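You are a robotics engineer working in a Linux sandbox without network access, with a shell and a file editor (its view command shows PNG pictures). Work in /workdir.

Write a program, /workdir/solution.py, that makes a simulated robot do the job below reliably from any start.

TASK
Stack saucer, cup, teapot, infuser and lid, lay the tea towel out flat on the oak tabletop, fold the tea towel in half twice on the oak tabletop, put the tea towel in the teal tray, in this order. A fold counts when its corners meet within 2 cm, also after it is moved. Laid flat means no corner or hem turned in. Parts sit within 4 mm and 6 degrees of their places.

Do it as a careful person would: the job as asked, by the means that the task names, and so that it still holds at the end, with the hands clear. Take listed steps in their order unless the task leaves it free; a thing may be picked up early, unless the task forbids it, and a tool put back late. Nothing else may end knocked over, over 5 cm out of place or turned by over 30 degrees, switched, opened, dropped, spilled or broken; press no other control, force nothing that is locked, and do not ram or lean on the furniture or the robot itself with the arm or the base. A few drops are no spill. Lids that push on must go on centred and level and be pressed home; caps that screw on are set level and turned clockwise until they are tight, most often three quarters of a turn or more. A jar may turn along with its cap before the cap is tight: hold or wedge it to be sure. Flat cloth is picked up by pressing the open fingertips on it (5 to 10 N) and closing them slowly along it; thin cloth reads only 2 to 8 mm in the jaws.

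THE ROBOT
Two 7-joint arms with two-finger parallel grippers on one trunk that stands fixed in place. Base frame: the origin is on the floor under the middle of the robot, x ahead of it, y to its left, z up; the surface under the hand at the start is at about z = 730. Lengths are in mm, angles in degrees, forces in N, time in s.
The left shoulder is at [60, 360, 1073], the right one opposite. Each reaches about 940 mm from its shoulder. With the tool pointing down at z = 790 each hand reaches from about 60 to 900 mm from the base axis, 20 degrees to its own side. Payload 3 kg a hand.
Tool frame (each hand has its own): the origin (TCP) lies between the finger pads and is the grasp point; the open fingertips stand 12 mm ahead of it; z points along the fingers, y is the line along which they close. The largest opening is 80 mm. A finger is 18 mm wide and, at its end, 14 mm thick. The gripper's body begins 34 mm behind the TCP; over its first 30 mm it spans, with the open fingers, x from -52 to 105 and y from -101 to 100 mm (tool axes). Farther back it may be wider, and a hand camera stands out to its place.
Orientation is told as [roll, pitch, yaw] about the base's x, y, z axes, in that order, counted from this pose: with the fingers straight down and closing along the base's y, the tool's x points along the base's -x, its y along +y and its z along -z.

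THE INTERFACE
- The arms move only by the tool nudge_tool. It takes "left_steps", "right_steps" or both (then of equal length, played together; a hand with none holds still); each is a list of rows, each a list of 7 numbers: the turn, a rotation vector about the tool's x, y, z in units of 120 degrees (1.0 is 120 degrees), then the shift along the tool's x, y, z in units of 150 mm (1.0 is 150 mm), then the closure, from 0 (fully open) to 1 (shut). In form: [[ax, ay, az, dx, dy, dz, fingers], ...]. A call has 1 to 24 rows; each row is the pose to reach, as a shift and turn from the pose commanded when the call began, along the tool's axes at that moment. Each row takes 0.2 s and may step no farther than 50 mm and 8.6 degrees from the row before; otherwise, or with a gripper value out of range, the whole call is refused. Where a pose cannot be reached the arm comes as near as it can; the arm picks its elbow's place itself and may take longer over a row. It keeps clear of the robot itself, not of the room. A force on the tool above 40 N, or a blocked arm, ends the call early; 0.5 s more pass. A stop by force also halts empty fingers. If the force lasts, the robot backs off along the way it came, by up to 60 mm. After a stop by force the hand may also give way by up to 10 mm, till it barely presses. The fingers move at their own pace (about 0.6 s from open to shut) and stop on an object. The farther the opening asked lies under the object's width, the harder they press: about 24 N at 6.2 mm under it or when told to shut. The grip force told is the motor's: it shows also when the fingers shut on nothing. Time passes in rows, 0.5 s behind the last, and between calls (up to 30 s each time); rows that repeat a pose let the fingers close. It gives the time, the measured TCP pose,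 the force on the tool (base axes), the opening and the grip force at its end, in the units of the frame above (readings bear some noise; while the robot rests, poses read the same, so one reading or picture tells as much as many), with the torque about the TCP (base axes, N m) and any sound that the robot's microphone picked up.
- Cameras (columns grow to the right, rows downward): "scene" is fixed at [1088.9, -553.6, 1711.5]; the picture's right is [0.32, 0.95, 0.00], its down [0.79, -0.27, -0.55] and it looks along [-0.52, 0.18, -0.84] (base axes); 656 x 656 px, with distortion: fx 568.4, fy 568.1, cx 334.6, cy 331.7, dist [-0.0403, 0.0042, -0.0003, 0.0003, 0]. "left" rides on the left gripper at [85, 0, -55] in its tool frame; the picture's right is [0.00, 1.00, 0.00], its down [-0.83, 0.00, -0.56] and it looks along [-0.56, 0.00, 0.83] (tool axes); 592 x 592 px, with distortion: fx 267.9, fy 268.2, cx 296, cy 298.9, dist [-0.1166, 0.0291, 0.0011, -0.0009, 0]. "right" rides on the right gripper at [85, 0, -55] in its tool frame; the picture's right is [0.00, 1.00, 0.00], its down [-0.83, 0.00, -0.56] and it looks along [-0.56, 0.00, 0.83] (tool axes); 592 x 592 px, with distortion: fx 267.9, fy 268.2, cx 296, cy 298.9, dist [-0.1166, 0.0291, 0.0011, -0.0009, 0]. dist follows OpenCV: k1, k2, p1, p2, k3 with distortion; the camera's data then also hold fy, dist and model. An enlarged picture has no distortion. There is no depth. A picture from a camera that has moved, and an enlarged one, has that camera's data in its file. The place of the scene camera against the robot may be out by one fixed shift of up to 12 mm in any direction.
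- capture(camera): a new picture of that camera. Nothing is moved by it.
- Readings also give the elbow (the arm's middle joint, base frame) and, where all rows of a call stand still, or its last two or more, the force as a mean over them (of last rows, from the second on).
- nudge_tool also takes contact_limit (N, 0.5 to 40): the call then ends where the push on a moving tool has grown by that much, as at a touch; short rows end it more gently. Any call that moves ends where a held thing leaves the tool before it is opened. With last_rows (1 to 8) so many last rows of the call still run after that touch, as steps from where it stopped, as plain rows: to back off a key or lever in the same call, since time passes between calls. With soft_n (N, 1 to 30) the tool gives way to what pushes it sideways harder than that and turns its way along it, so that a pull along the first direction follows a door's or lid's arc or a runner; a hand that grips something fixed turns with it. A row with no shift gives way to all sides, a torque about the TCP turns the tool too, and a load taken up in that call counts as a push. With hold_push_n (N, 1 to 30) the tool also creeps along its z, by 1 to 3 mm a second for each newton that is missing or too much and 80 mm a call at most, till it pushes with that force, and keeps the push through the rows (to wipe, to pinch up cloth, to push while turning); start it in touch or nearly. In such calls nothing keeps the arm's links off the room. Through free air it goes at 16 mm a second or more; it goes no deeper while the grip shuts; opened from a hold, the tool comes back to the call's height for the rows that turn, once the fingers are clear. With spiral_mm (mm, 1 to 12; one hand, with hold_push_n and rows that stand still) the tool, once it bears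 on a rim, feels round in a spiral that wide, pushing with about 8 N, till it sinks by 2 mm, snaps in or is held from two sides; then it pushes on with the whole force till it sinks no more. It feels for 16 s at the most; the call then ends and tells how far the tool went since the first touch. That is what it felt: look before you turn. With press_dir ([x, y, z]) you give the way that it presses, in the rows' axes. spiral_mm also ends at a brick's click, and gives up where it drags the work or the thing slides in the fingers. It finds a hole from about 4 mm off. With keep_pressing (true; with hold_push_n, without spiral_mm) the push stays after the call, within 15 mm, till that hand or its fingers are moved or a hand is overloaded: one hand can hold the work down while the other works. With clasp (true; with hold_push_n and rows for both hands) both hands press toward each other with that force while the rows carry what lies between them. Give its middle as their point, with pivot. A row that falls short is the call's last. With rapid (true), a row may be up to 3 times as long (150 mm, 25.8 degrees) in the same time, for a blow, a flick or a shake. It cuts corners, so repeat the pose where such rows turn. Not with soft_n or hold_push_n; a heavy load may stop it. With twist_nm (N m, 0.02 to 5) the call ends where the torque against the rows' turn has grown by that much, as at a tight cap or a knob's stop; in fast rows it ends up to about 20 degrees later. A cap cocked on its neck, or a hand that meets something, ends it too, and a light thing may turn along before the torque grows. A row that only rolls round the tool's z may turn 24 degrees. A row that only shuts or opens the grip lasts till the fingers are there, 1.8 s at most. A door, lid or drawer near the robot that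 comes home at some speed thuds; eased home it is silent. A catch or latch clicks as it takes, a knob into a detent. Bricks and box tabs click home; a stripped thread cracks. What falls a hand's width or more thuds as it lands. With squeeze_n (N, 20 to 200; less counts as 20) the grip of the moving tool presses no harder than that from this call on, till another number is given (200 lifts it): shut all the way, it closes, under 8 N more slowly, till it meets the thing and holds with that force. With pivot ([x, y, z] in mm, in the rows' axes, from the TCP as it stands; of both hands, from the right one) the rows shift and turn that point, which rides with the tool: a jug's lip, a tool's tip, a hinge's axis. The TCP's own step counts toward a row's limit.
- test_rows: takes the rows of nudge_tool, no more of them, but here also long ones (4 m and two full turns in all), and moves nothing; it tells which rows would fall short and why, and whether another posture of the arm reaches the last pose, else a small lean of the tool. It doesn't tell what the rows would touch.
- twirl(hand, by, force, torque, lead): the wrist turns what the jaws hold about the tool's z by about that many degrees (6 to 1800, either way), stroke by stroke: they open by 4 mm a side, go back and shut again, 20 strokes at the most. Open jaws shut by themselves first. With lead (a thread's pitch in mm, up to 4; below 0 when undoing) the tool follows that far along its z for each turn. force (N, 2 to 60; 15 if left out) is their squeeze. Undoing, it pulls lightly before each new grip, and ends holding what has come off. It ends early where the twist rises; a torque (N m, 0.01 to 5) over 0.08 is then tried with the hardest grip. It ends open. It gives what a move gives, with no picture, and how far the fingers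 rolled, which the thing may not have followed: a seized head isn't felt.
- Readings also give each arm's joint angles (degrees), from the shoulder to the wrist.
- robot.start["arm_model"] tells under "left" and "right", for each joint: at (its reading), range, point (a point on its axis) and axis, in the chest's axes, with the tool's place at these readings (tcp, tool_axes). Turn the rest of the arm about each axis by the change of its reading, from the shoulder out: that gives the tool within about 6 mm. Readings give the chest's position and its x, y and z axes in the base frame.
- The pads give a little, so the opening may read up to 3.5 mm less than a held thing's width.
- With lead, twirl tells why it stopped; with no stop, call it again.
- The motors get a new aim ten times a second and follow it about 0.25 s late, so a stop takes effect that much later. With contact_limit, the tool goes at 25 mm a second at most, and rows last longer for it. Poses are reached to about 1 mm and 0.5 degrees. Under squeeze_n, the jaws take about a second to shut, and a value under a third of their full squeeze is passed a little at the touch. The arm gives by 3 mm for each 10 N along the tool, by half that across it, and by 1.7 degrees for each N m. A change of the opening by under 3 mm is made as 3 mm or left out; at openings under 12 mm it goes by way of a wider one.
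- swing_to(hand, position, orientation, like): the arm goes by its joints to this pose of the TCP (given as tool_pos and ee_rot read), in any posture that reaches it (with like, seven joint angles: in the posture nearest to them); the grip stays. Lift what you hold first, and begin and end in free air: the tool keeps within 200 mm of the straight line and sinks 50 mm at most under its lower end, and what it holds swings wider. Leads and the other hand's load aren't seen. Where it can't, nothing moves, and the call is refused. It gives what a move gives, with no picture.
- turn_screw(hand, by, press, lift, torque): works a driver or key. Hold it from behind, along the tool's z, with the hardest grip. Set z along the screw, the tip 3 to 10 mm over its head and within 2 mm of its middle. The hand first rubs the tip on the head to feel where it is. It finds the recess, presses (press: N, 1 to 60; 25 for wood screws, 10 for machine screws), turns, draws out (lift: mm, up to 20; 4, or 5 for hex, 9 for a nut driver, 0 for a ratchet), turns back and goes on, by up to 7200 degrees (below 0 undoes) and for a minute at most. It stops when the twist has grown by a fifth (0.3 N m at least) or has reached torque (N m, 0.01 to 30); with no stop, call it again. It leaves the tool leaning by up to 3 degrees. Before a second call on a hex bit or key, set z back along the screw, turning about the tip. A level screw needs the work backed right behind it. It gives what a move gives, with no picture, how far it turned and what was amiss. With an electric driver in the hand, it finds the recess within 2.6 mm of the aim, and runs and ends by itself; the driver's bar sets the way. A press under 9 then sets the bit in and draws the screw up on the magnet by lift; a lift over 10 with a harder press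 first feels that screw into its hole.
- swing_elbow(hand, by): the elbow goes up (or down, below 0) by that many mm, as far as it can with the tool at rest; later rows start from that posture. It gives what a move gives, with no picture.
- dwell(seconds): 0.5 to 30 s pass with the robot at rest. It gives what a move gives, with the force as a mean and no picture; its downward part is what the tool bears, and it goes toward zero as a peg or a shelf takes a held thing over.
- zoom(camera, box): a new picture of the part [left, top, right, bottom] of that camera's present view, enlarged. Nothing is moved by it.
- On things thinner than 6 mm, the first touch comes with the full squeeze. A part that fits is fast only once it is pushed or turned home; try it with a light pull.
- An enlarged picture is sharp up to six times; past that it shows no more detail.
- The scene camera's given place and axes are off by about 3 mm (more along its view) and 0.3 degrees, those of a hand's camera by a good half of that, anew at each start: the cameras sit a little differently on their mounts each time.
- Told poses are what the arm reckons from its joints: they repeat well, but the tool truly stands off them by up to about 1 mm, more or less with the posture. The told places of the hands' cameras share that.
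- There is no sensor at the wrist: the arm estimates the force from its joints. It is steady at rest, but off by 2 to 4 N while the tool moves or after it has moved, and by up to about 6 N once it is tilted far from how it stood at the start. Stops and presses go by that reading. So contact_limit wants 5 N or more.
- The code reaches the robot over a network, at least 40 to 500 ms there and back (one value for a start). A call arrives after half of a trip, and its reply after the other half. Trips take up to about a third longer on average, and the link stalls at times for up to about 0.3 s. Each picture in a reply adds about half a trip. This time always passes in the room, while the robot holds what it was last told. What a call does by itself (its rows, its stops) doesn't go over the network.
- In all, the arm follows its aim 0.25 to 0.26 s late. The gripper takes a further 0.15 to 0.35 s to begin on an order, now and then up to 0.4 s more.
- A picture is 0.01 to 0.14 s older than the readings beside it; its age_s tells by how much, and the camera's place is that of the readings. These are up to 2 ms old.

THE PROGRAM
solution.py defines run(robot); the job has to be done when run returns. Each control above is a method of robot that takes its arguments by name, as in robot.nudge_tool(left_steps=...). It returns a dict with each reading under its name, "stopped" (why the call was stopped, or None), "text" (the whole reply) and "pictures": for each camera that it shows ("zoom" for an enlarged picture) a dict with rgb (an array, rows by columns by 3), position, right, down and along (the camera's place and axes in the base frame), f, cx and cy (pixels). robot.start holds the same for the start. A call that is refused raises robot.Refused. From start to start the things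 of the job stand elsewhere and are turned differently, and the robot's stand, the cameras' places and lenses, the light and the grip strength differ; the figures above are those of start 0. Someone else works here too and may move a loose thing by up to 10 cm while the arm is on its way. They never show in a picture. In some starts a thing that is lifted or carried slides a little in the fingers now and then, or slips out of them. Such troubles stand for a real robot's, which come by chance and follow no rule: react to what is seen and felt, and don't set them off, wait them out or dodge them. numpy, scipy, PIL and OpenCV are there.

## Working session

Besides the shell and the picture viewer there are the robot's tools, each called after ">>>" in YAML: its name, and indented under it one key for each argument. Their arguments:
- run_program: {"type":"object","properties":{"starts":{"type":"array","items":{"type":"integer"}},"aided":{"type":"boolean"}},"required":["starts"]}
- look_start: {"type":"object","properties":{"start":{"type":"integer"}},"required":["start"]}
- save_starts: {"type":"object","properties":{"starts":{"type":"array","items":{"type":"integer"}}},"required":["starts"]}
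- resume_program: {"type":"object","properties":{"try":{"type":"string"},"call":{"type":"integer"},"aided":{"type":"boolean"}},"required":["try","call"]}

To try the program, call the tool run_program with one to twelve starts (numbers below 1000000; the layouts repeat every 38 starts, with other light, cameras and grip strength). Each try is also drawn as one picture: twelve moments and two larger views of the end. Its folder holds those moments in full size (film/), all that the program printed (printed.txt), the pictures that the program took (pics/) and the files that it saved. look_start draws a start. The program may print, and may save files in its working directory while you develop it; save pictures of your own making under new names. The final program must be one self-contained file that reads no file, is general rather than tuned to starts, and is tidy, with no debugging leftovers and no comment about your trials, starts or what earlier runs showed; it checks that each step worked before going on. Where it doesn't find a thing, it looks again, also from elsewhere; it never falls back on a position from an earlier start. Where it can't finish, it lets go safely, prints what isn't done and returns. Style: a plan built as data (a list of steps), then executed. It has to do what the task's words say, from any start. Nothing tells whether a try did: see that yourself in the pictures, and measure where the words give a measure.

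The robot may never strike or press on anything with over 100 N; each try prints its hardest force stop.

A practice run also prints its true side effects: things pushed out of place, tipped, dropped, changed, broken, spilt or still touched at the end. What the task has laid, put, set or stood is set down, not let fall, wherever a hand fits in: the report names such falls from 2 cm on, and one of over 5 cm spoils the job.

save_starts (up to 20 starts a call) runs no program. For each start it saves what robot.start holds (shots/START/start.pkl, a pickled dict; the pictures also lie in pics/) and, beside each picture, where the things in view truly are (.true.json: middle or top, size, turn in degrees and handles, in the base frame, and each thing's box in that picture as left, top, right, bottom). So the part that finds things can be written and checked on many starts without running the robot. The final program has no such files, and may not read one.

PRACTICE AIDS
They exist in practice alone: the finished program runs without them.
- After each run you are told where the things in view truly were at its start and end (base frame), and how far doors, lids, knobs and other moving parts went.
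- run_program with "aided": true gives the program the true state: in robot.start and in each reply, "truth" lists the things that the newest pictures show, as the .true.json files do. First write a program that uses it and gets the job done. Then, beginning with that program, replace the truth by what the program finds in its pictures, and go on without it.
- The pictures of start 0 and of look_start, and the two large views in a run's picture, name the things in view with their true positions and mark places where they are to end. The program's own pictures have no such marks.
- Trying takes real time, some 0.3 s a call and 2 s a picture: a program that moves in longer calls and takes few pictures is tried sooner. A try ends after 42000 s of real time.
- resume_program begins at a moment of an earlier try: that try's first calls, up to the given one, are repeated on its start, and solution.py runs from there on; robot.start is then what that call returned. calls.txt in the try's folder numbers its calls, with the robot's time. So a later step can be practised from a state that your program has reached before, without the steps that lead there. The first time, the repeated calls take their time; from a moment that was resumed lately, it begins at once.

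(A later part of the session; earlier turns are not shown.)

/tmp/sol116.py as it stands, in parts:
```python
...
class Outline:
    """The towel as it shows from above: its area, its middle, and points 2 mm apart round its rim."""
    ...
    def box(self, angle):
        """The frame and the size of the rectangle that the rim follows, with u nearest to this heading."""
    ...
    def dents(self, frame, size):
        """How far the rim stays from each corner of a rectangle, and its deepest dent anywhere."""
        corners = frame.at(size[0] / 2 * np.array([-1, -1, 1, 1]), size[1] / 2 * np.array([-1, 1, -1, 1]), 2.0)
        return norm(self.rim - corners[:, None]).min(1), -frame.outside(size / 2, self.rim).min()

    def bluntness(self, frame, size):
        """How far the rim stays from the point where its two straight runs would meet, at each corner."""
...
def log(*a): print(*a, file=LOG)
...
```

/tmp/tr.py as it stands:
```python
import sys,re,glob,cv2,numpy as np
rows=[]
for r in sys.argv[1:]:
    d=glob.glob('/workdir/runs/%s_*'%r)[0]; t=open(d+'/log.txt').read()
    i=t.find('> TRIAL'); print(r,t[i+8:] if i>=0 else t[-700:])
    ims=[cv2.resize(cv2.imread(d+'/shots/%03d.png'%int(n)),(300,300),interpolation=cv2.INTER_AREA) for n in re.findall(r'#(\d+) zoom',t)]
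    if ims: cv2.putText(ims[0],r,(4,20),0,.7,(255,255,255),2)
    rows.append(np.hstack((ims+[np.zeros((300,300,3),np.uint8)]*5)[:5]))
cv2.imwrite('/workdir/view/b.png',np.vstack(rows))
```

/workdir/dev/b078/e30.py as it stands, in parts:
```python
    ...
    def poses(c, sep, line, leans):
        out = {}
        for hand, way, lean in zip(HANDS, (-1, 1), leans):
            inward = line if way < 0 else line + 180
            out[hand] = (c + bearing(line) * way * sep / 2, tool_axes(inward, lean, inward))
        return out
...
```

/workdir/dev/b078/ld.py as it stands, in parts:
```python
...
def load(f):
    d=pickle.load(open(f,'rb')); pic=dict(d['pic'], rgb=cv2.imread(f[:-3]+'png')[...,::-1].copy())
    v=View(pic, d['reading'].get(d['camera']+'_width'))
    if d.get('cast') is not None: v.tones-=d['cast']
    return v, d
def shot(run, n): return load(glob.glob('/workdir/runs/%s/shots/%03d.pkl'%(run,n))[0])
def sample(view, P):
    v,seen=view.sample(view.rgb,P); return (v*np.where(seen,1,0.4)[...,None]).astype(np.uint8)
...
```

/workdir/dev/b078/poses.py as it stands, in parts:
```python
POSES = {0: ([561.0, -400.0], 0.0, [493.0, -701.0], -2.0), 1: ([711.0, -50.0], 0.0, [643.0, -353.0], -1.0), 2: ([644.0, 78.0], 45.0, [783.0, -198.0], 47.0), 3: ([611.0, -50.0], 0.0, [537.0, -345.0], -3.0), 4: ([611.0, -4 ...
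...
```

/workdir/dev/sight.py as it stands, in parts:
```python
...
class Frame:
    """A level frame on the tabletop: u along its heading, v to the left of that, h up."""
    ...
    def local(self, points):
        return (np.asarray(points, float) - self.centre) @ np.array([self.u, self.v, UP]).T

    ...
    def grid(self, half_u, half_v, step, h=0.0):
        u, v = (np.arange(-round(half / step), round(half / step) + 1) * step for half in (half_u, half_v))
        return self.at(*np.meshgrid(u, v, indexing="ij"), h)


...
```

>>> resume_program:
  try: "116_start702"
  call: 317
  aided: true

```text
start 702: the program ran to its end; ended at 578 s after 21 calls; force stops 0; side effects: none; picture: runs/122_start702/film.png
truly, at the start (base frame, mm): blue-rimmed saucer middle [392.0, 81.0, 741.0], turned -45.0 degrees; wide teacup middle [488.0, 177.0, 759.0], turned 135.0 degrees; little teapot middle [496.0, 293.0, 770.0], turned -45.0 degrees; tea infuser middle [355.0, 218.0, 758.0], turned -45.0 degrees; teapot lid middle [293.0, 156.0, 748.0], turned -45.0 degrees; tea towel middle [692.0, 53.0, 752.0], its own corners [[620.0, 16.0, 732.0], [612.0, -27.0, 733.0], [711.0, 10.0, 749.0], [774.0, 180.0, 731.0]], 23% lying open; oak tabletop top [680.0, 43.0, 730.0], turned -45.0 degrees; basket top [851.0, -217.0, 734.0], turned -45.0 degrees; wooden tea tray middle [433.0, 190.0, 737.0], turned -45.0 degrees; coffee mill drawer middle [811.0, 518.0, 944.0], slid to -0.0 (shut 0.0, open 70.0); coffee mill middle [792.0, 537.0, 982.0], turned 45.0 degrees; teal tray middle [851.0, -217.0, 747.0], turned -45.0 degrees; pepper mill middle [594.0, 679.0, 960.0], turned 45.0 degrees
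truly, at the end (base frame, mm): blue-rimmed saucer middle [399.0, 86.0, 741.0], turned -44.0 degrees; wide teacup middle [389.0, 79.0, 764.0], turned -142.0 degrees; tea towel middle [854.0, -214.0, 739.0], its own corners [[739.0, -238.0, 739.0], [746.0, -238.0, 738.0], [747.0, -245.0, 735.0], [741.0, -238.0, 741.0]], 26% lying open; basket top [851.0, -217.0, 734.0], turned -45.0 degrees; teal tray middle [851.0, -217.0, 747.0], turned -45.0 degrees; pepper mill middle [594.0, 679.0, 960.0], turned 45.0 degrees; pepper mill crank middle [619.0, 704.0, 1044.0], turned to 0.0 degrees (shut 0.0, open 360.0)
truly, parts that move: coffee mill drawer slides from 0 (shut) to 70 (open) mm: -0 at the start, -0 to -0 on the way, -0 at the end; pepper mill crank turns from 0 (shut) to 360 (open) degrees: 0 at the start, 0 to 0 on the way, 0 at the end
```

```bash
cd /workdir; python /tmp/tr.py 121 122
```

```text
121 {'tilt': 6, 'depth': 31, 'shut': 2.0} 
      sp7[[-1,-3],[-1,1],[-1,2],[2,0]] sp18[[-1,-6],[-1,-3],[-1,-3],[4,12]] sp26[[-1,-8],[-2,-5],[-2,-5],[5,18]] sp27[[-1,-8],[-2,-5],[-2,-5],[5,18]] sp24[[1,-8],[-1,-3],[-4,-1],[3,12]] 
      w [(2.2, 2.0), (2.2, 2.1), (2.2, 1.7)] z [3.7, 3.9]

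122 {'tilt': 6, 'depth': 25, 'shut': 0.0, 'squeeze': 20} 
      sp7[[-1,-3],[-1,1],[-1,2],[2,0]] sp7[[0,-3],[-1,1],[0,2],[2,0]] sp6[[0,-3],[-1,1],[-1,1],[2,0]] sp6[[0,-3],[-1,1],[-1,2],[2,0]] sp11[[-4,-2],[1,3],[6,-1],[-3,0]] 
      w [(4.7, 19.7), (4.5, 19.0), (4.5, 19.5)] z [3.5, 2.6]
```

```bash
cd /workdir; for r in 121 122 118; do grep -a "nudge" runs/${r}_start702/log.txt | sed -n 3,9p | cut -c1-200; echo; done
```

```text
#7 nudge_tool R[6] [735.5, -92.2, 745.7] [5.7, -0.2, 45.9] F[-5.33, -0.21, 3.58] w40.4/0 t=559.9 real=5 
#8 nudge_tool R[9] [727.2, -83.1, 745.9] [5.8, -0.3, 46.0] F[-0.3, 0.3, 6.8] w13.3/11 q[12,59,13,76,-8,48,-22] t=562.4 real=12 
#9 nudge_tool R[1] [727.2, -83.0, 745.9] [5.8, -0.3, 46.0] F[-0.24, 0.07, 6.8] w13.3/11 t=563.2 real=5 
#12 nudge_tool R[2] [725.4, -82.5, 747.3] [5.9, -0.2, 46.0] F[-1.1, -0.3, 1.1] w11.7/0 t=564.9 real=5 STOP stopped in row 2 (right hand): the held thing left the tool; the commanded pose is now the me
#13 nudge_tool R[1] [725.3, -82.5, 747.3] [5.9, -0.2, 46.0] F[-0.53, 0.03, 0.35] w11.7/1 t=565.8 real=4 
#14 nudge_tool R[4] [725.2, -80.5, 747.5] [5.9, -0.1, 46.0] F[-3.1, -0.8, -1.1] w2.2/2 t=567.9 real=11 STOP stopped in row 4 (right hand): the held thing left the tool; the commanded pose is now the m
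#15 nudge_tool R[1] [725.2, -80.8, 747.6] [5.9, -0.1, 46.0] F[-2.2, -1.0, -0.3] w2.2/2 t=568.8 real=4 

#7 nudge_tool R[6] [737.8, -93.8, 745.5] [5.8, -0.4, 46.0] F[-4.75, 0.53, 3.75] w34.6/0 t=559.9 real=6 
#8 nudge_tool R[7] [731.0, -86.9, 744.6] [6.0, -0.6, 46.1] F[-1.2, 0.2, 5.8] w11.7/0 q[12,60,13,76,-7,48,-23] t=562.6 real=13 
#9 nudge_tool R[1] [731.0, -87.0, 744.6] [6.0, -0.6, 46.1] F[-1.23, 0.26, 5.75] w11.7/0 t=563.4 real=3 
#12 nudge_tool R[2] [729.5, -86.3, 745.4] [6.1, -0.4, 46.2] F[-0.3, 0.2, 0.1] w11.7/0 t=565.0 real=5 
#13 nudge_tool R[1] [729.5, -86.2, 745.4] [6.1, -0.4, 46.2] F[-0.19, 0.06, 0.06] w11.7/0 t=565.9 real=5 
#14 nudge_tool R[4] [728.9, -85.0, 746.5] [6.1, -0.3, 46.2] F[-1.6, 0.3, 0.4] w4.7/20 t=568.5 real=14 
#16 nudge_tool R[2] [728.7, -84.9, 771.3] [-0.2, 0.1, 46.0] F[-2.2, 1.0, -0.5] w4.5/19 t=569.8 real=5 

#7 nudge_tool R[6] [738.9, -93.6, 745.4] [5.7, -0.6, 46.3] F[-3.49, 0.07, 2.94] w33.9/1 t=559.9 real=6 
#8 nudge_tool R[7] [732.2, -86.5, 746.8] [5.7, -0.6, 46.2] F[-1.9, 1.3, 0.8] w10.4/1 q[12,60,13,76,-8,48,-23] t=562.2 real=12 STOP stopped in row 7 (right hand): the held thing left the tool; the comm
#9 nudge_tool R[1] [732.0, -86.0, 745.9] [5.7, -0.6, 46.2] F[-2.1, 1.1, 4.6] w10.5/1 t=563.1 real=4 
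#10 nudge_tool R[1] [731.7, -85.7, 745.5] [5.8, -0.6, 46.2] F[-2.23, 1.33, 4.29] w10.5/2 t=564.0 real=3 
#13 nudge_tool R[2] [731.1, -86.1, 746.1] [5.8, -0.5, 46.2] F[-2.1, 0.3, 0.4] w10.1/1 t=565.5 real=4 
#14 nudge_tool R[1] [731.1, -86.2, 746.4] [5.7, -0.5, 46.2] F[-2.1, 0.31, 0.03] w10.1/0 t=566.4 real=3 
#15 nudge_tool R[4] [729.6, -83.3, 747.2] [5.7, -0.5, 46.2] F[-2.0, -0.8, 1.8] w4.0/35 t=568.0 real=7 
```

View /workdir/view/b.png

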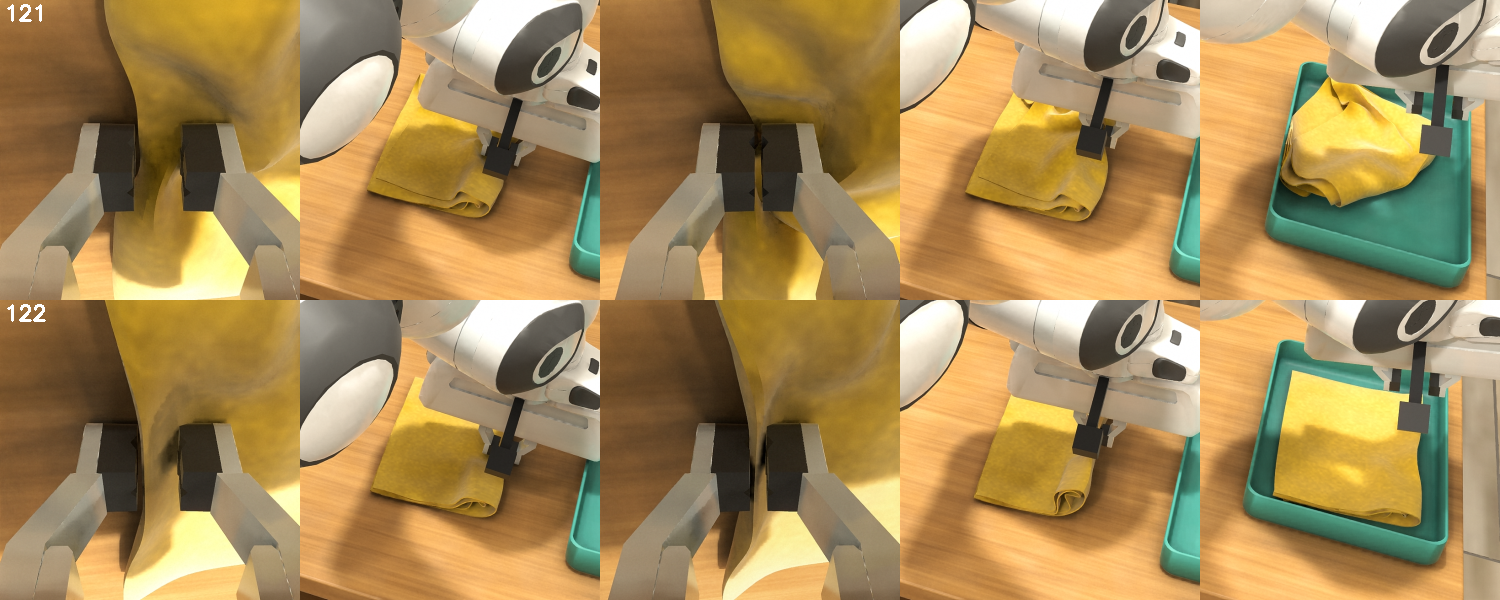

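```bash
cd /workdir; echo '[{"tilt":6,"depth":18,"shut":0.0,"squeeze":20}]' > dev/queue.json; python - <<'E'
import glob,re
for f in sorted(glob.glob('/workdir/runs/0[67][29]_*/log.txt')+glob.glob('/workdir/runs/113_*/log.txt')):
    last=None; fl=None; inT=False
    for l in open(f):
        if 'STEP put the tea' in l: inT=True; first=last; ff=fl
        elif '> STEP' in l: inT=False
        m=re.search(r'MISS (fold|tray) (\S+) f1 (\S+) max (\d+)',l)
        if l.startswith('   > fold '): fl=re.sub(r' TRUE.*','',l.split(']',2)[2]).strip()
        if m and m[1]=='fold': last=(m[2],m[4])
        if m and m[1]=='tray': print(f[14:26].replace('_start','/'),first,'->',m[2],m[4])
E
```

```text
069/571 ('[[0,-1,3],[-7,-2,5],[-3,-2,6],[10,5,1]]', '18') -> [[0,-1,7],[-5,-3,9],[-1,-1,10],[7,4,5]] 14
069/573 ('[[4,1,4],[-7,5,3],[-6,0,5],[9,-6,1]]', '20') -> [[3,1,9],[-4,5,11],[-3,-3,11],[4,-3,5]] 12
069/573 ('[[-4,0,9],[14,-4,1],[-3,1,1],[-7,3,1]]', '22') -> [[4,1,13],[6,-9,5],[-5,2,5],[-5,5,6]] 17
069/577 ('[[0,3,16],[17,4,3],[-5,-8,1],[-11,0,3]]', '28') -> [[15,-4,18],[12,8,3],[-10,-5,2],[-17,0,4]] 35
069/577 ('[[10,-4,1],[-4,-2,3],[-6,2,2],[-1,3,1]]', '17') -> [[7,-5,5],[-2,0,8],[-4,3,7],[-1,3,6]] 12
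069/577 ('[[-8,-1,10],[7,3,1],[2,-2,2],[-1,0,4]]', '17') -> [[6,-9,18],[8,16,5],[-8,-2,36],[-7,-5,46]] 48
069/579 ('[[-5,-3,4],[11,-4,1],[-2,2,2],[-5,5,2]]', '17') -> [[-3,-2,9],[6,-4,5],[-1,3,6],[-2,3,7]] 10
069/582 ('[[-5,4,6],[-2,3,5],[14,-5,1],[-7,-2,8]]', '21') -> [[-4,3,10],[-1,1,9],[10,-7,5],[-4,3,12]] 18
069/596 ('[[-8,2,4],[4,2,1],[16,-5,1],[-12,2,5]]', '29') -> [[-8,0,7],[-7,2,5],[8,-3,5],[6,0,11]] 16
069/596 ('[[10,-2,1],[-10,-3,3],[-8,2,2],[8,2,2]]', '20') -> [[9,-5,5],[-5,2,10],[-5,2,8],[2,1,6]] 17
072/608 ('[[-4,0,3],[-5,2,2],[8,-1,1],[1,0,4]]', '13') -> [[-3,0,7],[-2,1,5],[7,-4,5],[-2,4,9]] 12
072/608 ('[[-6,-2,6],[9,-1,1],[-1,2,1],[-2,2,2]]', '15') -> [[-4,-2,10],[8,-2,5],[-1,3,5],[-2,1,6]] 13
072/609 ('[[7,-2,1],[-2,-4,6],[-5,4,3],[-1,3,2]]', '13') -> [[9,-4,5],[-3,-1,11],[-4,3,6],[-2,2,5]] 14
072/611 ('[[9,-1,1],[-1,-1,5],[-6,1,3],[-2,2,1]]', '15') -> [[9,0,5],[-1,0,10],[-6,0,8],[-3,0,6]] 14
072/615 ('[[-9,-1,1],[14,4,3],[1,1,1],[-7,-4,5]]', '23') -> [[-6,0,5],[7,3,7],[7,-3,5],[-7,0,9]] 15
072/634 ('[[7,0,1],[6,-2,6],[-9,0,3],[-4,2,2]]', '15') -> [[7,-10,1],[5,26,6],[-8,-8,3],[-3,-8,2]] 36
072/634 ('[[-8,-2,2],[-6,1,1],[10,-2,1],[3,3,16]]', '18') -> [[-7,-2,2],[-7,2,1],[9,-2,1],[5,2,16]] 19
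072/640 ('[[8,-2,1],[0,-4,7],[-7,2,1],[-2,4,1]]', '16') -> [[5,-1,5],[1,-2,13],[-4,0,6],[-3,3,5]] 10
113/571 ('[[-4,1,4],[-3,-1,3],[9,1,1],[-2,-1,5]]', '12') -> [[-3,3,8],[-3,-1,6],[11,-3,5],[-4,2,9]] 16
113/579 ('[[6,-3,1],[1,0,5],[-4,1,2],[-3,2,1]]', '11') -> [[6,-3,1],[2,0,5],[-5,1,2],[-3,2,1]] 11
113/610 ('[[0,-1,7],[9,0,1],[-4,1,1],[-5,0,5]]', '14') -> [[40,-14,1],[-4,3,1],[-17,6,1],[-19,5,7]] 62
113/613 ('[[-4,1,5],[1,-1,4],[8,-1,1],[-5,1,12]]', '17') -> [[-4,2,9],[0,-1,9],[8,-4,5],[-4,3,17]] 18
113/615 ('[[9,0,1],[-1,-5,3],[0,-5,1],[-8,10,1]]', '19') -> [[12,-11,5],[-4,29,11],[-1,-16,5],[-7,-2,5]] 45
113/617 ('[[-9,-1,3],[13,14,4],[0,-9,1],[-4,-5,7]]', '26') -> [[0,-12,15],[12,6,15],[12,-16,5],[-24,21,9]] 51
113/623 ('[[-4,5,2],[2,-3,2],[-4,-2,15],[6,0,1]]', '16') -> [[-2,5,6],[0,-3,7],[-3,-2,18],[5,0,5]] 15
113/634 ('[[-1,-6,1],[10,-7,13],[-9,4,20],[0,8,2]]', '22') -> [[-3,-8,1],[13,-1,11],[-11,4,19],[1,5,2]] 26
```

>>> resume_program:
  try: "116_start702"
  call: 317
  aided: true

```text
start 702: the program ran to its end; ended at 575 s after 18 calls; force stops 0; side effects: none; picture: runs/123_start702/film.png
truly, at the start (base frame, mm): blue-rimmed saucer middle [392.0, 81.0, 741.0], turned -45.0 degrees; wide teacup middle [488.0, 177.0, 759.0], turned 135.0 degrees; little teapot middle [496.0, 293.0, 770.0], turned -45.0 degrees; tea infuser middle [355.0, 218.0, 758.0], turned -45.0 degrees; teapot lid middle [293.0, 156.0, 748.0], turned -45.0 degrees; tea towel middle [692.0, 53.0, 752.0], its own corners [[620.0, 16.0, 732.0], [612.0, -27.0, 733.0], [711.0, 10.0, 749.0], [774.0, 180.0, 731.0]], 23% lying open; oak tabletop top [680.0, 43.0, 730.0], turned -45.0 degrees; basket top [851.0, -217.0, 734.0], turned -45.0 degrees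; wooden tea tray middle [433.0, 190.0, 737.0], turned -45.0 degrees; coffee mill drawer middle [811.0, 518.0, 944.0], slid to -0.0 (shut 0.0, open 70.0); coffee mill middle [792.0, 537.0, 982.0], turned 45.0 degrees; teal tray middle [851.0, -217.0, 747.0], turned -45.0 degrees; pepper mill middle [594.0, 679.0, 960.0], turned 45.0 degrees
truly, at the end (base frame, mm): tea towel middle [686.0, -51.0, 734.0], its own corners [[574.0, -80.0, 736.0], [576.0, -77.0, 733.0], [576.0, -76.0, 731.0], [578.0, -80.0, 738.0]], 26% lying open; oak tabletop top [680.0, 43.0, 730.0], turned -45.0 degrees; basket top [851.0, -217.0, 734.0], turned -45.0 degrees; teal tray middle [851.0, -217.0, 747.0], turned -45.0 degrees; pepper mill middle [594.0, 679.0, 960.0], turned 45.0 degrees; pepper mill crank middle [619.0, 704.0, 1044.0], turned to 0.0 degrees (shut 0.0, open 360.0)
truly, parts that move: coffee mill drawer slides from 0 (shut) to 70 (open) mm: -0 at the start, -0 to -0 on the way, -0 at the end; pepper mill crank turns from 0 (shut) to 360 (open) degrees: 0 at the start, 0 to 0 on the way, 0 at the end
```

```bash
cd /workdir; python /tmp/tr.py 123; cat dev/towel.py | sed -n 1,436p
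```

```text
123 {'tilt': 6, 'depth': 18, 'shut': 0.0, 'squeeze': 20} 
      sp7[[-1,-3],[-1,1],[-1,2],[2,0]] sp8[[0,-3],[-1,1],[-1,2],[2,0]] sp7[[0,-3],[-1,1],[-2,2],[3,0]] sp8[[0,-3],[-1,1],[-2,2],[3,0]] 
      w [(0.0, 28.2), (0.0, 27.9)] z [3.4, 4.0]
Traceback (most recent call last):
  File "solution.py", line 2870, in run
    trial(job, **PAR)
    ~~~~~^^^^^^^^^^^^
  File "solution.py", line 2859, in trial
    convey(job, stages[1:], step=20.0); w.append((rig.width(hand), rig.reading[hand + '_finger_force']))
    ~~~~~~^^^^^^^^^^^^^^^^^^^^^^^^^^^^
  File "solution.py", line 1577, in convey
    raise Failed("the towel slipped out of the fingers")
<run_path>.Failed: the towel slipped out of the fingers




# ---------------------------------------------------------------- finding corners in the air

DIAGONAL = 456.0


def beside(tip, toward, back, up, lean):
    return tip - bearing(toward) * back + UP * up, tool_axes(toward, lean)


def approach(hand, tip):
    """The heading along which a hand can best reach up to a point in the air."""
    swing = np.interp(norm((tip - SHOULDER[hand])[:2]), (350.0, 550.0, 650.0, 750.0), (80.0, 60.0, 42.0, 36.0))
    return azimuth(hand, tip) + (swing if hand == "right" else -swing)


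def looking_poses(hand, tip):
    side = 1.0 if hand == "right" else -1.0
    return [beside(tip, approach(hand, tip) + side * swing, 215.0, 110.0, 85.0) for swing in (22.0, 0.0, -22.0)]


def reaching_poses(tip, toward):
    """Poses that bring the fingers, pointing upward, round a hanging corner from below."""
    return [beside(tip, toward, *place) for place in ((170.0, -30.0, 120.0), (15.0, -40.0, 125.0), (0.0, 20.0, 125.0))]


def legs_to_look(job, hand, tip):
    first, *rest = looking_poses(hand, tip)
    return [{hand: pose} for pose in job.rig.route(hand, job.rig.aim[hand], first, OPEN) + rest]


def hang_up(job, holder, twist):
    """Lifts the towel clear of the table, to where the other hand can reach its lower end. Gives that place."""
    taker, options = other(holder), []
    for u, v, h in product(np.arange(-200.0, -39.0, 40.0), np.arange(-100.0, 261.0, 40.0), (300.0, 345.0, 390.0)):
        tip = job.table.at(u, v, h)
        if pointing_for_reach(holder, tip + UP * DIAGONAL)[1]:
            room = min(arm_room(job, taker, *pose) for pose in reaching_poses(tip, approach(taker, tip))[:2])
            distance = norm((tip - SHOULDER[taker])[:2])
            options.append((norm(tip - job.table.at(-100.0, -20.0, 300.0)) / 10.0 + lacking(room, 60.0, 5.0)
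                            + lacking(130.0, abs(distance - 570.0), 20.0), tip))
    options.sort(key=lambda option: option[0])
    job.rig.raise_elbows(holder)
    for rank in RANKS[RANKS < len(options)]:
        tip = options[rank][1]
        toward = approach(taker, tip)
        stages = [raised(job, [holder], 300.0), {holder: (tip + UP * DIAGONAL, toward + 180.0 + twist)}]
        reaching = [{taker: pose} for pose in reaching_poses(tip, toward)]
        if job.rig.can(legs_through(job, stages) + legs_to_look(job, taker, tip) + reaching):
            note('station', holder, rank, options[rank][0], job.table.local(tip))
            convey(job, stages)
            return tip
    raise Stuck("no place was found to hang the towel")


def find_lowest_corner(job, hand, guess):
    """Looks at the hanging towel from three sides, and again if it ends far from the guess or not plainly in a corner."""
    for last in (False, True):
        legs, views = legs_to_look(job, hand, guess), []
        if not job.rig.can(legs):
            break
        for part in (legs[:-2], legs[-2:-1], legs[-1:]):
            job.rig.play(part + [{hand: ()}])
            views.append(job.rig.capture(hand))
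            note('look', 'low')
        tip, is_corner = lowest_point(views, guess)
        note('lowest', tip, 'low', is_corner, 'length', norm(tip - job.rig.aim[other(hand)][0]))
        if abs(tip[2] - guess[2]) < 110.0 and (is_corner or last):
            return tip, is_corner
        guess = at_height(guess, np.clip(tip[2] - 30.0, guess[2] + 10.0, guess[2] + 170.0))
    raise Failed("the lower end of the hanging towel was not found")


def levelling_legs(job, taker, tip, toward):
    """Legs that swing two hands from one above the other to side by side, with the tools turning downward."""
    holder = other(taker)
    top = job.rig.aim[holder][0]
    span, legs = np.clip(norm(top - tip) - 70.0, 250.0, 370.0), []
    for share in (1 / 3, 2 / 3, 1.0):
        line = bearing(toward) * np.sin(share * np.pi / 2) + UP * np.cos(share * np.pi / 2)
        middle = at_height((top + tip) / 2, np.interp(share, (0, 1), ((top + tip)[2] / 2, tip[2] + 120.0)))
        legs.append(poses_of({taker: (middle - line * span / 2, toward), holder: (middle + line * span / 2, toward + 180.0)}))
        if share < 1.0:
            legs[-1][taker] = beside(middle - line * span / 2, toward, 0.0, 0.0, 125.0 * (1.0 - share))
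    return legs


def take_lowest_corner(job, holder, twist):
    """Hangs the towel from one hand and takes its lowest corner with the other. Gives how far down that hung."""
    rig, taker = job.rig, other(holder)
    tip, is_corner = find_lowest_corner(job, taker, hang_up(job, holder, twist))
    length = norm(tip - rig.aim[holder][0])
    for swing in (0.0, 12.0, -12.0, 24.0, -24.0):
        toward = approach(taker, tip) + swing
        poses, levelling = reaching_poses(tip, toward), levelling_legs(job, taker, tip, toward)
        if min(arm_room(job, taker, *pose) for pose in poses) > 10.0 and rig.can([{taker: pose} for pose in poses] + levelling):
            break
    else:
        raise Failed("the hand does not get to the hanging corner")
    rig.move(taker, *poses[:2])
    rig.move(taker, poses[2], (), (None, None, 0.0), step=22.0)
    note('air', swing, rig.width(taker), 'held', rig.capture(taker))
    if not job.holds(taker):
        rig.move(taker, (None, None, OPEN), *poses[1::-1], looking_poses(taker, tip)[1])
        raise Failed("the hanging corner was not gripped")
    if not rig.play(levelling, step=40.0, persist=3) or not all(map(job.holds, HANDS)):
        raise Failed("the towel slipped out of the fingers")
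    note('level', 'held')
    job.cornered = job.cornered | {taker} if is_corner else job.cornered - {taker}
    return length


def hand_over(job, keeper):
    """Brings both hands close together high above the table and lets one of them go."""
    rig, hand, path = job.rig, other(keeper), ((0.0, 630.0),)
    span = np.clip(norm(rig.aim["left"][0] - rig.aim["right"][0]) - 10.0, 190.0, 250.0)
    lays = lays_over(job, np.arange(-260.0, -19.0, 40.0), np.arange(-100.0, 121.0, 40.0), np.arange(-150.0, -29.0, 20.0), 1.0)
    here = {hand: p for hand, (p, _) in rig.aim.items()}
    costs = sum(norm(p - here[hand]) for hand, (p, _) in lays.stages(span, path)[0].items()) / 30.0
    costs += lacking(-job.table.outside(TABLE_HALF, lays.at(0.0, 0.0)), 100.0)
    try:
        lay = best_lay(job, "hand the towel over", lays, costs, span, path)
    except Stuck:
        release(job, [hand], OPEN)
        job.park(hand)
        return
    convey(job, [raised(job, HANDS, LIFT)] + lay.stages(span, path))
    rig.move(hand, (None, None, OPEN))
    p, yaw = lay.stages(510.0, path)[0][hand]
    rig.move(hand, (p, leant_for_reach(hand, p, yaw)))


# ---------------------------------------------------------------- laying the towel out

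SHORT_SPAN = 295.0
LIFT = 200.0
FLAT_AT = -73.0
SPREAD = ((405.0, 425.0), (400.0, 392.0), (280.0, 320.0), (125.0, 180.0), (50.0, 108.0), (15.0, 62.0), (0.0, 40.0))


@dataclass
class Trail:
    """How two hands trail the towel on the table: how far apart they are, and their way as distances back and heights.

    hem gives how deep the cloth hangs at distances from the middle between them, and corner where the corner a
    short edge from a hand then lies, from that middle toward the hand and back.
    """
    span: float
    path: tuple
    hem: tuple
    corner: tuple


BY_DIAGONAL = Trail(450.0, ((253.0, 275.0), (245.0, 215.0), (125.0, 150.0), (0.0, 62.0)), ((109.0, 230.0), (222.0, 46.0)), (105.0, 158.0))
BY_LONG_EDGE = Trail(350.0, ((290.0, 310.0), (282.0, 245.0), (140.0, 165.0), (0.0, 62.0)), ((200.0, 230.0), (262.0, 0.0)), (180.0, 220.0))


def pinching_cost(job, hand, points, spread):
    """A cost for how badly a hand could pinch at points that may turn out so far from these."""
    return (lacking(spare_reach(hand, at_height(points, TABLE_Z + 14.0)), spread - 15.0)
            + lacking(norm((points - SHOULDER[hand])[..., :2]), spread + 420.0, 12.0)
            + lacking(clear_of_trays(job, points), spread + 45.0, 4.0)
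            + lacking(-job.table.outside(TABLE_HALF, points), spread + 15.0, 4.0)
            + lacking(clear_of_china(job, points), spread + 70.0, 6.0))


class Lays:
    """Ways for both hands to lay the towel down, moving square to the line between them with the cloth trailing.

    Each has the middle between the hands at its end, the heading from the left hand to the right one, and each
    hand's yaw against that line.
    """

    def __init__(self, *fields):
        self.fields = np.broadcast_arrays(*fields)
        self.x, self.y, self.angle, self.side, *self.grips = self.fields

    def __getitem__(self, index):
        return Lays(*(field[index] for field in self.fields))

    def at(self, along, back, h=0.0):
        middle = np.stack([self.x, self.y, np.full_like(self.x, TABLE_Z + h)], -1)
        return middle + bearing(self.angle) * along + bearing(self.angle + 90.0 * self.side) * np.asarray(back)[..., None]

    def onward(self):
        return self.angle - 90.0 * self.side

    def stages(self, span, path):
        return [{hand: (self.at(way * span / 2, back, h), self.angle + grip)
                 for hand, way, grip in zip(HANDS, (-1, 1), self.grips)} for back, h in path]


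def lays_over(job, us, vs, angles, side):
    u, v, angle = (x.ravel() for x in np.meshgrid(us, vs, angles))
    return Lays(*job.table.at(u, v).T[:2], job.table.angle + angle, side, 0.0, 0.0)


def best_lay(job, what, lays, costs, span, path, twisting=None):
    """Chooses among lays with their costs, and with yaws that twist the cloth little more than is asked by hand."""
    aim = job.rig.aim
    line = heading(aim["right"][0] - aim["left"][0])
    asked = [(twisting or {}).get(hand, 0.0) for hand in HANDS]
    reach = sum(lacking(spare_reach(hand, p), -60.0, 20.0)
                for stage in lays.stages(span, path[::3]) for hand, (p, _) in stage.items())
    best = np.argsort(costs + reach)[:120, None, None]
    twists = np.meshgrid(*[np.arange(-90.0, 91.0, 30.0)] * 2)
    lays = Lays(*lays[best].fields[:4], *(yaw_of(aim[hand][1]) - line + x + twist for hand, x, twist in zip(HANDS, asked, twists)))
    stages = lays.stages(span, path)
    costs = costs[best] + sum((twist / 20.0) ** 2 for twist in twists) + sum(stage_cost(job, x) for x in stages) / 3
    for hand, x in zip(HANDS, asked):
        roll = wrist_roll(hand, *stages[0][hand]) - wrist_roll(hand, aim[hand][0], yaw_of(aim[hand][1]))
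        costs += IMPOSSIBLE * (np.abs(roll - x) > 190.0)
    lift = raised(job, HANDS, LIFT)
    return lays[choose(job, what, costs, lambda index: legs_through(job, [lift] + lays[index].stages(span, path)))]


def hang_taut(job, lay, path, longest):
    """Lifts the towel to the start of a path and pulls it taut. Gives how far apart the hands then are."""
    span = norm(job.rig.aim["left"][0] - job.rig.aim["right"][0])
    convey(job, [raised(job, HANDS, LIFT)] + lay.stages(np.clip(span - 15.0, 190.0, longest - 85.0), path[:1]))
    return stretch(job, longest)


def across_line(pinches, line):
    """Ways to pinch, with a cost where the pleat would not run along a line."""
    return [(cost + 12.0 * np.sin(np.radians(yaw - heading(line))) ** 2, point, yaw) for cost, point, yaw in pinches]


def take_two(job, pairs, limit=300.0):
    """Pinches the best of some pairs (cost, tip, tip) with both hands. Tells whether they got to one."""
    options = []
    for cost, *tips in pairs:
        for order in (tips, tips[::-1]):
            line = order[1].point - order[0].point
            ways = {hand: across_line(tip.pinches, line) for hand, tip in zip(HANDS, order)}
            turned = lacking(70.0, abs(wrap(heading(line) - job.table.angle + 90.0)), 4.0)
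            lifted = crowding(*(arm_balls(hand, tip.point + UP * LIFT, -UP, heading(line)) for hand, tip in zip(HANDS, order)))
            options += [(cost + more + turned + lifted, poses) for more, poses in press_pairs(job, ways, NIP.gap)]
    try:
        poses = reachable(job, [option for option in options if option[0] < limit], NIP.gap)
    except Failed:
        return False
    job.respread += 1
    pinch(job, poses, NIP)
    for hand in job.free_hands():
        (p, axes), inward = poses[hand], unit(poses[other(hand)][0] - poses[hand][0])
        release(job, [hand])
        if not pinch(job, {hand: (p + inward * 12.0, axes)}, WIDE_NIP):
            raise Failed("the towel was not gripped by both hands")
    return True


def take_anywhere(job, outline):
    """Pinches the towel with one hand, at best near a square corner far from its middle.

    Cloth keeps a crease where it has hung from a pinch, and a corner is too light to flatten one: so not too near.
    """
    ways = [(cost + abs(tip.angle - 90.0) / 6.0 + (240.0 - norm(tip.point - outline.middle)) / 4.0, point, yaw)
            for tip in outline.tips(66.0) for cost, point, yaw in tip.pinches]
    ways += [(110.0, outline.middle, yaw) for yaw in (0.0, 60.0, 120.0)]
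    if not pinch(job, reachable(job, [x for hand in HANDS for x in press_poses(job, hand, ways, NIP.gap)], NIP.gap), NIP):
        raise Failed("the towel was not gripped")


def next_corner(lays, trail, keeper, back=None):
    """Where the corner a short edge from the keeper's lies, once the towel has been trailed."""
    return lays.at(trail.corner[0] * (1.0 if keeper == "right" else -1.0), back or trail.corner[1])


def lifting_cost(job, stage):
    """The cost of a stage once the hands have risen from it with the towel."""
    return stage_cost(job, {hand: (at_height(p, TABLE_Z + LIFT), yaw) for hand, (p, yaw) in stage.items()})


def edge_cost(job, keeper, held, yaw, corner, spread):
    """The cost of pinching a corner while the keeper holds the one next to it, and of lifting both."""
    hand, line = other(keeper), heading(held - corner)
    stages = [{hand: (at_height(corner, TABLE_Z + 14.0), line + half_turn), keeper: (held, yaw)} for half_turn in (0.0, 180.0)]
    return pinching_cost(job, hand, corner, spread) + np.min([stage_cost(job, x) + lifting_cost(job, x) for x in stages], 0) / 2


def plan_trailing(job, trail, trusted):
    """The hand that had best keep its corner, preferably a trusted one, and the ways with their costs to trail the towel.

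    Which flap comes out on top changes with the keeper and with the way of trailing, so a choice that has failed is
    not made again at once.
    """
    grid = np.meshgrid(np.arange(-220.0, 161.0, 20.0), np.arange(-180.0, 141.0, 20.0), np.arange(-135.0, -44.0, 15.0), (1.0, -1.0))
    u, v, angle, side = (x.ravel() for x in grid)
    every = Lays(*job.table.at(u, v).T[:2], job.table.angle + angle, side, 0.0, 180.0)
    plans = []
    for keeper in HANDS:
        touchdown = next_corner(every, trail, keeper, trail.path[1][0] + 15.0)
        costs = lacking(np.minimum(-job.table.outside(TABLE_HALF, touchdown), clear_of_trays(job, touchdown)), 50.0, 4.0)
        costs += np.abs(angle + 90.0) / 10.0 + 60.0 * (keeper not in trusted)
        costs += 70.0 * (trail is BY_DIAGONAL and winding(keeper, side) == job.winding)
        for (back, h), along in product(trail.path, np.linspace(-230.0, 230.0, 9)):
            hem = every.at(along, back, h - min(h, np.interp(abs(along), *trail.hem)))
            costs += lacking(clear_of_china(job, hem), 45.0, 5.0)
        best = np.argsort(costs + pinching_cost(job, other(keeper), next_corner(every, trail, keeper), 40.0))[:900]
        lays = every[best]
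        stages = lays.stages(trail.span, trail.path)
        costs = costs[best] + edge_cost(job, keeper, *stages[-1][keeper], next_corner(lays, trail, keeper), 40.0)
        whole = costs + sum(stage_cost(job, stages[i]) for i in (0, 2, 3)) / 3
        best = np.argsort(whole)[:100]
        plans.append((whole.min(), keeper, lays[best], costs[best]))
    note('trail cost', [plan[0] for plan in plans], sorted(trusted), job.winding)
    return min(plans, key=lambda plan: plan[0])[1:]


def winding(keeper, side):
    return side if keeper == "left" else -side


def lay_trailing(job, trail, keeper, lays, costs):
    """Pulls the towel taut between the hands and trails what hangs below on the table. Gives the way it took."""
    lay = best_lay(job, "trail the towel", lays, costs, trail.span, trail.path)
    span = hang_taut(job, lay, trail.path, trail.span + 32.0) - 8.0
    note('crown' if trail is BY_DIAGONAL else 'longedge', 'held', keeper, lay.side)
    if span > DIAGONAL - 2.0:
        job.cornered = set(HANDS)
    convey(job, lay.stages(span, trail.path), step=30.0)
    return lay


def lean_away(job, keeper, place):
    """Leans the keeper's tool so that its arm leaves room over a place."""
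    p, axes = job.rig.aim[keeper]
    for aside in (0.5, 0.25):
        leant = leant_for_reach(keeper, p, yaw_of(axes), unit(at_height(place - p, 0.0)) * aside)
        if job.clearance(p, leant, 0.0, job.posts()) > 20.0 and job.rig.can([{keeper: (p, leant)}]):
            job.rig.move(keeper, (p, leant))
            return


def make_room(job, keeper, corner, edge):
    """Moves the keeper so that the other hand can pinch the corner an edge away, drawing that along if need be.

    Gives the corner's new place.
    """
    job.park(other(keeper))
    p, axes = job.rig.aim[keeper]
    places = Frame(p, 0.0).grid(180.0, 180.0, 20.0, 62.0)
    away = at_height(places - corner, 0.0)
    drawn = np.maximum(norm(away) - edge + 32.0, 0.0)
    corners = corner + unit(away) * drawn[..., None]
    stage = {keeper: (places, yaw_of(axes) + wrap(heading(away) - heading(p - corner)))}
    costs = edge_cost(job, keeper, *stage[keeper], corners, 20.0) + norm(places - p) / 8.0 + drawn / 5.0
    costs += lacking(norm(away), edge - 55.0) + lacking(norm(places - p), 70.0, 5.0)
    index = choose(job, "make room at the towel's corner", costs, lambda index: legs_through(job, [candidate(index, costs.shape, stage)]))
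    convey(job, [candidate(index, costs.shape, stage)], step=25.0)
    return corners[index]


def free_corners(job, held, places):
    """The corners that lie free near places, given by the lengths of their edges to a held one: (cost, edge, tip)."""
    tips, found = Outline([job.look(np.mean(list(places.values()), 0), 370.0)], job.table).tips(), []
    note('tips', [job.table.local(x) for x in places.values()], [(job.table.local(tip.point)[:2].astype(int), int(tip.angle), int(min(tip.free, 999))) for tip in tips], 'towel')
    for (edge, place), tip in product(places.items(), tips):
        off = norm(tip.point - place)
        if edge - 130.0 < norm(tip.point - held) < edge + 5.0 and off < 110.0 and abs(tip.angle - 95.0) < 28.0 and tip.free > 57.0:
            found.append((off / 5.0 + abs(tip.angle - 95.0) + lacking(tip.free, 85.0, 2.5) + (edge - TOWEL[1]) / 2.5, edge, tip))
    return sorted(found, key=lambda option: option[0])


def take_next_corner(job, keeper, places):
    """Lets the other hand go and pinches with it a corner next to the keeper's. Gives the length of that edge."""
    hand, grip, cramped = other(keeper), NIP, False
    for _ in range(4):
        lean_away(job, keeper, places[min(places)])
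        release(job, [hand] if job.rig.gap[hand] < OPEN else [])
        held = at_height(job.rig.aim[keeper][0], TABLE_Z)
        corners, options = free_corners(job, held, places), []
        if not corners:
            raise Failed("the towel's next corner did not show")
        for doubt, edge, tip in corners:
            ways = across_line(tip.pinches, tip.point - held) * bool(clear_of_trays(job, tip.point) > 0.0)
            for cost, poses in press_poses(job, hand, ways, grip.gap):
                cost += lifting_cost(job, stage_of({keeper: job.rig.aim[keeper], **poses})) / 2
                options += [(cost + doubt, poses)] * bool(cramped or cost < 110.0)
        try:
            poses = reachable(job, options, grip.gap)
        except Failed:
            _, edge, tip = corners[0]
            places, cramped = {edge: make_room(job, keeper, tip.point, edge)}, True
            continue
        _, edge, tip = min(corners, key=lambda corner: norm(corner[2].point - poses[hand][0]))
        if pinch(job, poses, grip):
            return edge
        places, grip = {edge: tip.point}, WIDE_NIP
    raise Failed("the towel's next corner was not gripped")


def lane(job):
    """The line between the trays, as a place along the table's v, that the towel is best laid along and folded on."""
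    vs = np.arange(-120.0, 120.0, 4.0)
    lines = job.table.at(np.linspace(-270.0, 120.0, 14), vs[:, None])
    room = clear_of_trays(job, lines).min(1)
    costs = lacking(room, TOWEL[1] / 2 + 45.0, 20.0) + lacking(room, TOWEL[1] / 2 + 10.0, 1.0)
    costs += creasing_cost(job, job.table.at(FLAT_AT, vs), np.full_like(vs, job.table.angle + 90.0), TOWEL[1]) / 4.0
    return vs[np.argmin(costs)]


def spread(job, keeper=None):
    """Draws the towel by the two held corners onto the table, and lets them drop just past its near edge.

    If it does not come out in its full width, a corner that was taken in the air may be twisted: it is turned.
    """
    middle = lane(job)
    lays = lays_over(job, np.arange(-342.0, -279.0, 12.0), middle + np.arange(-48.0, 25.0, 12.0), -90.0, 1.0)
    u, v, _ = job.table.local(lays.at(0.0, 0.0)).T
    costs = np.abs(u + 318.0) / 2.0 + np.abs(v - middle) / 2.0
    costs += lacking(clear_of_trays(job, job.table.at(-100.0, v)), TOWEL[1] / 2 + 10.0, 3.0)
    for twist in (0.0, -150.0, 300.0) if keeper else (0.0,):
        lay = best_lay(job, "spread the towel", lays, costs, 235.0, SPREAD, {keeper: twist * job.winding})
        span = hang_taut(job, lay, SPREAD, SHORT_SPAN + 10.0)
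        if span > SHORT_SPAN:
            raise Failed("the hands did not have a short edge of the towel")
        note('edge', 'held', keeper, twist * job.winding, [int(wrap(g)) for g in lay.grips])
        convey(job, lay.stages(span - 6.0, SPREAD), step=30.0)
        job.towel = lay.at(0.0, 200.0)
        width = scene_width(job, Frame(lay.at(0.0, 275.0), job.table.angle))
        note('share', width, 'towel')
        if width > TOWEL[1] - 35.0:
            break
        convey(job, lay.stages(span - 6.0, SPREAD[2::-1]))
        if width < 60.0:
            break
    if width <= TOWEL[1] - 35.0:
        raise Failed("the towel did not open on the table")
    job.winding = 0.0
    apart = lay.stages(span + 60.0, ((-8.0, 48.0),))
    clear = all(job.clearance(*pose, 50.0, job.posts()) > 15.0 for pose in poses_of(apart[0]).values())
    release(job, HANDS, 50.0, apart * clear)
```

```bash
cd /workdir; cat > /tmp/pk.py <<'E'
import sys,re,glob
exec(open('/workdir/dev/ld.py').read())
exec(open('/workdir/dev/poses.py').read().split('def setup')[0])
cases=[]
for f in sorted(glob.glob('/workdir/runs/116_*/log.txt')+glob.glob('/workdir/runs/113_*/log.txt')+glob.glob('/workdir/runs/072_*/log.txt')):
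    caps=[]; seen=set()
    for l in open(f):
        m=re.match(r'#(\d+) capture (left|right)',l)
        if m: caps.append(int(m[1]))
        m=re.search(r'MISS (fold|tray) (\S+) f1 (\S+) max (\d+)',l)
        if m and int(m[4])<60 and caps[-1] not in seen:
            seen.add(caps[-1]); cases.append((f.split('/')[3],caps[-2:],m[1],int(m[4]),m[2]))
out=[]
for run,caps,kind,sp,L in cases:
    try: (v1,d),(v2,_)=shot(run,caps[0]),shot(run,caps[1])
    except Exception: continue
    c,a,_,_=POSES[int(run.split('start')[1])%38]; T=Frame((*c,0),a)
    try: o=Outline([v1,v2],T)
    except Failed: continue
    C=np.array(d['truth']['tea towel']['own_corners'],float)
    fr,size=o.box(0.0)
    if size[0]>size[1]: fr,size=o.box(90.0)
    if fr.local(C.mean(0))[0]>0: fr,size=o.box(fr.angle+180)
    P=fr.grid(85,115,1.0,8.0+4*(kind=='tray'))
    ims=[v.sample(v.tones,P)[0][...,2] for v in (v1,v2)]
    out.append(dict(run=run,kind=kind,sp=sp,L=L,ims=ims,size=size,C=fr.local(C),dents=o.dents(fr,size),blunt=o.bluntness(fr,size)))
pickle.dump(out,open('/tmp/pk.pkl','wb')); print(len(out))
E
time python /tmp/pk.py; cat > /tmp/pv.py <<'E'
import pickle,sys,cv2,numpy as np
from scipy import ndimage
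out=pickle.load(open('/tmp/pk.pkl','rb')); ims=[]
for o in out[int(sys.argv[1]):int(sys.argv[2])]:
    x=(o['ims'][0]+o['ims'][1])/2; x=x-ndimage.gaussian_filter(x,5); im=cv2.cvtColor(np.clip(128+x*900,0,255).astype(np.uint8),cv2.COLOR_GRAY2BGR)
    for c in o['C']: cv2.circle(im,(int(c[1]+115),int(c[0]+85)),2,(0,0,255),-1)
    cv2.putText(im,'%s %s %d'%(o['run'][-3:],o['kind'][0],o['sp']),(70,165),0,.5,(255,0,0),2); ims.append(im)
ims+=[ims[0]*0]*(-len(ims)%7)
cv2.imwrite('/workdir/view/b.png',np.vstack([np.hstack(ims[i:i+7]) for i in range(0,len(ims),7)]))
E
python /tmp/pv.py -42 1000
```

```text
94
real	0m9.833s
user	0m9.342s
sys	0m0.549s
```

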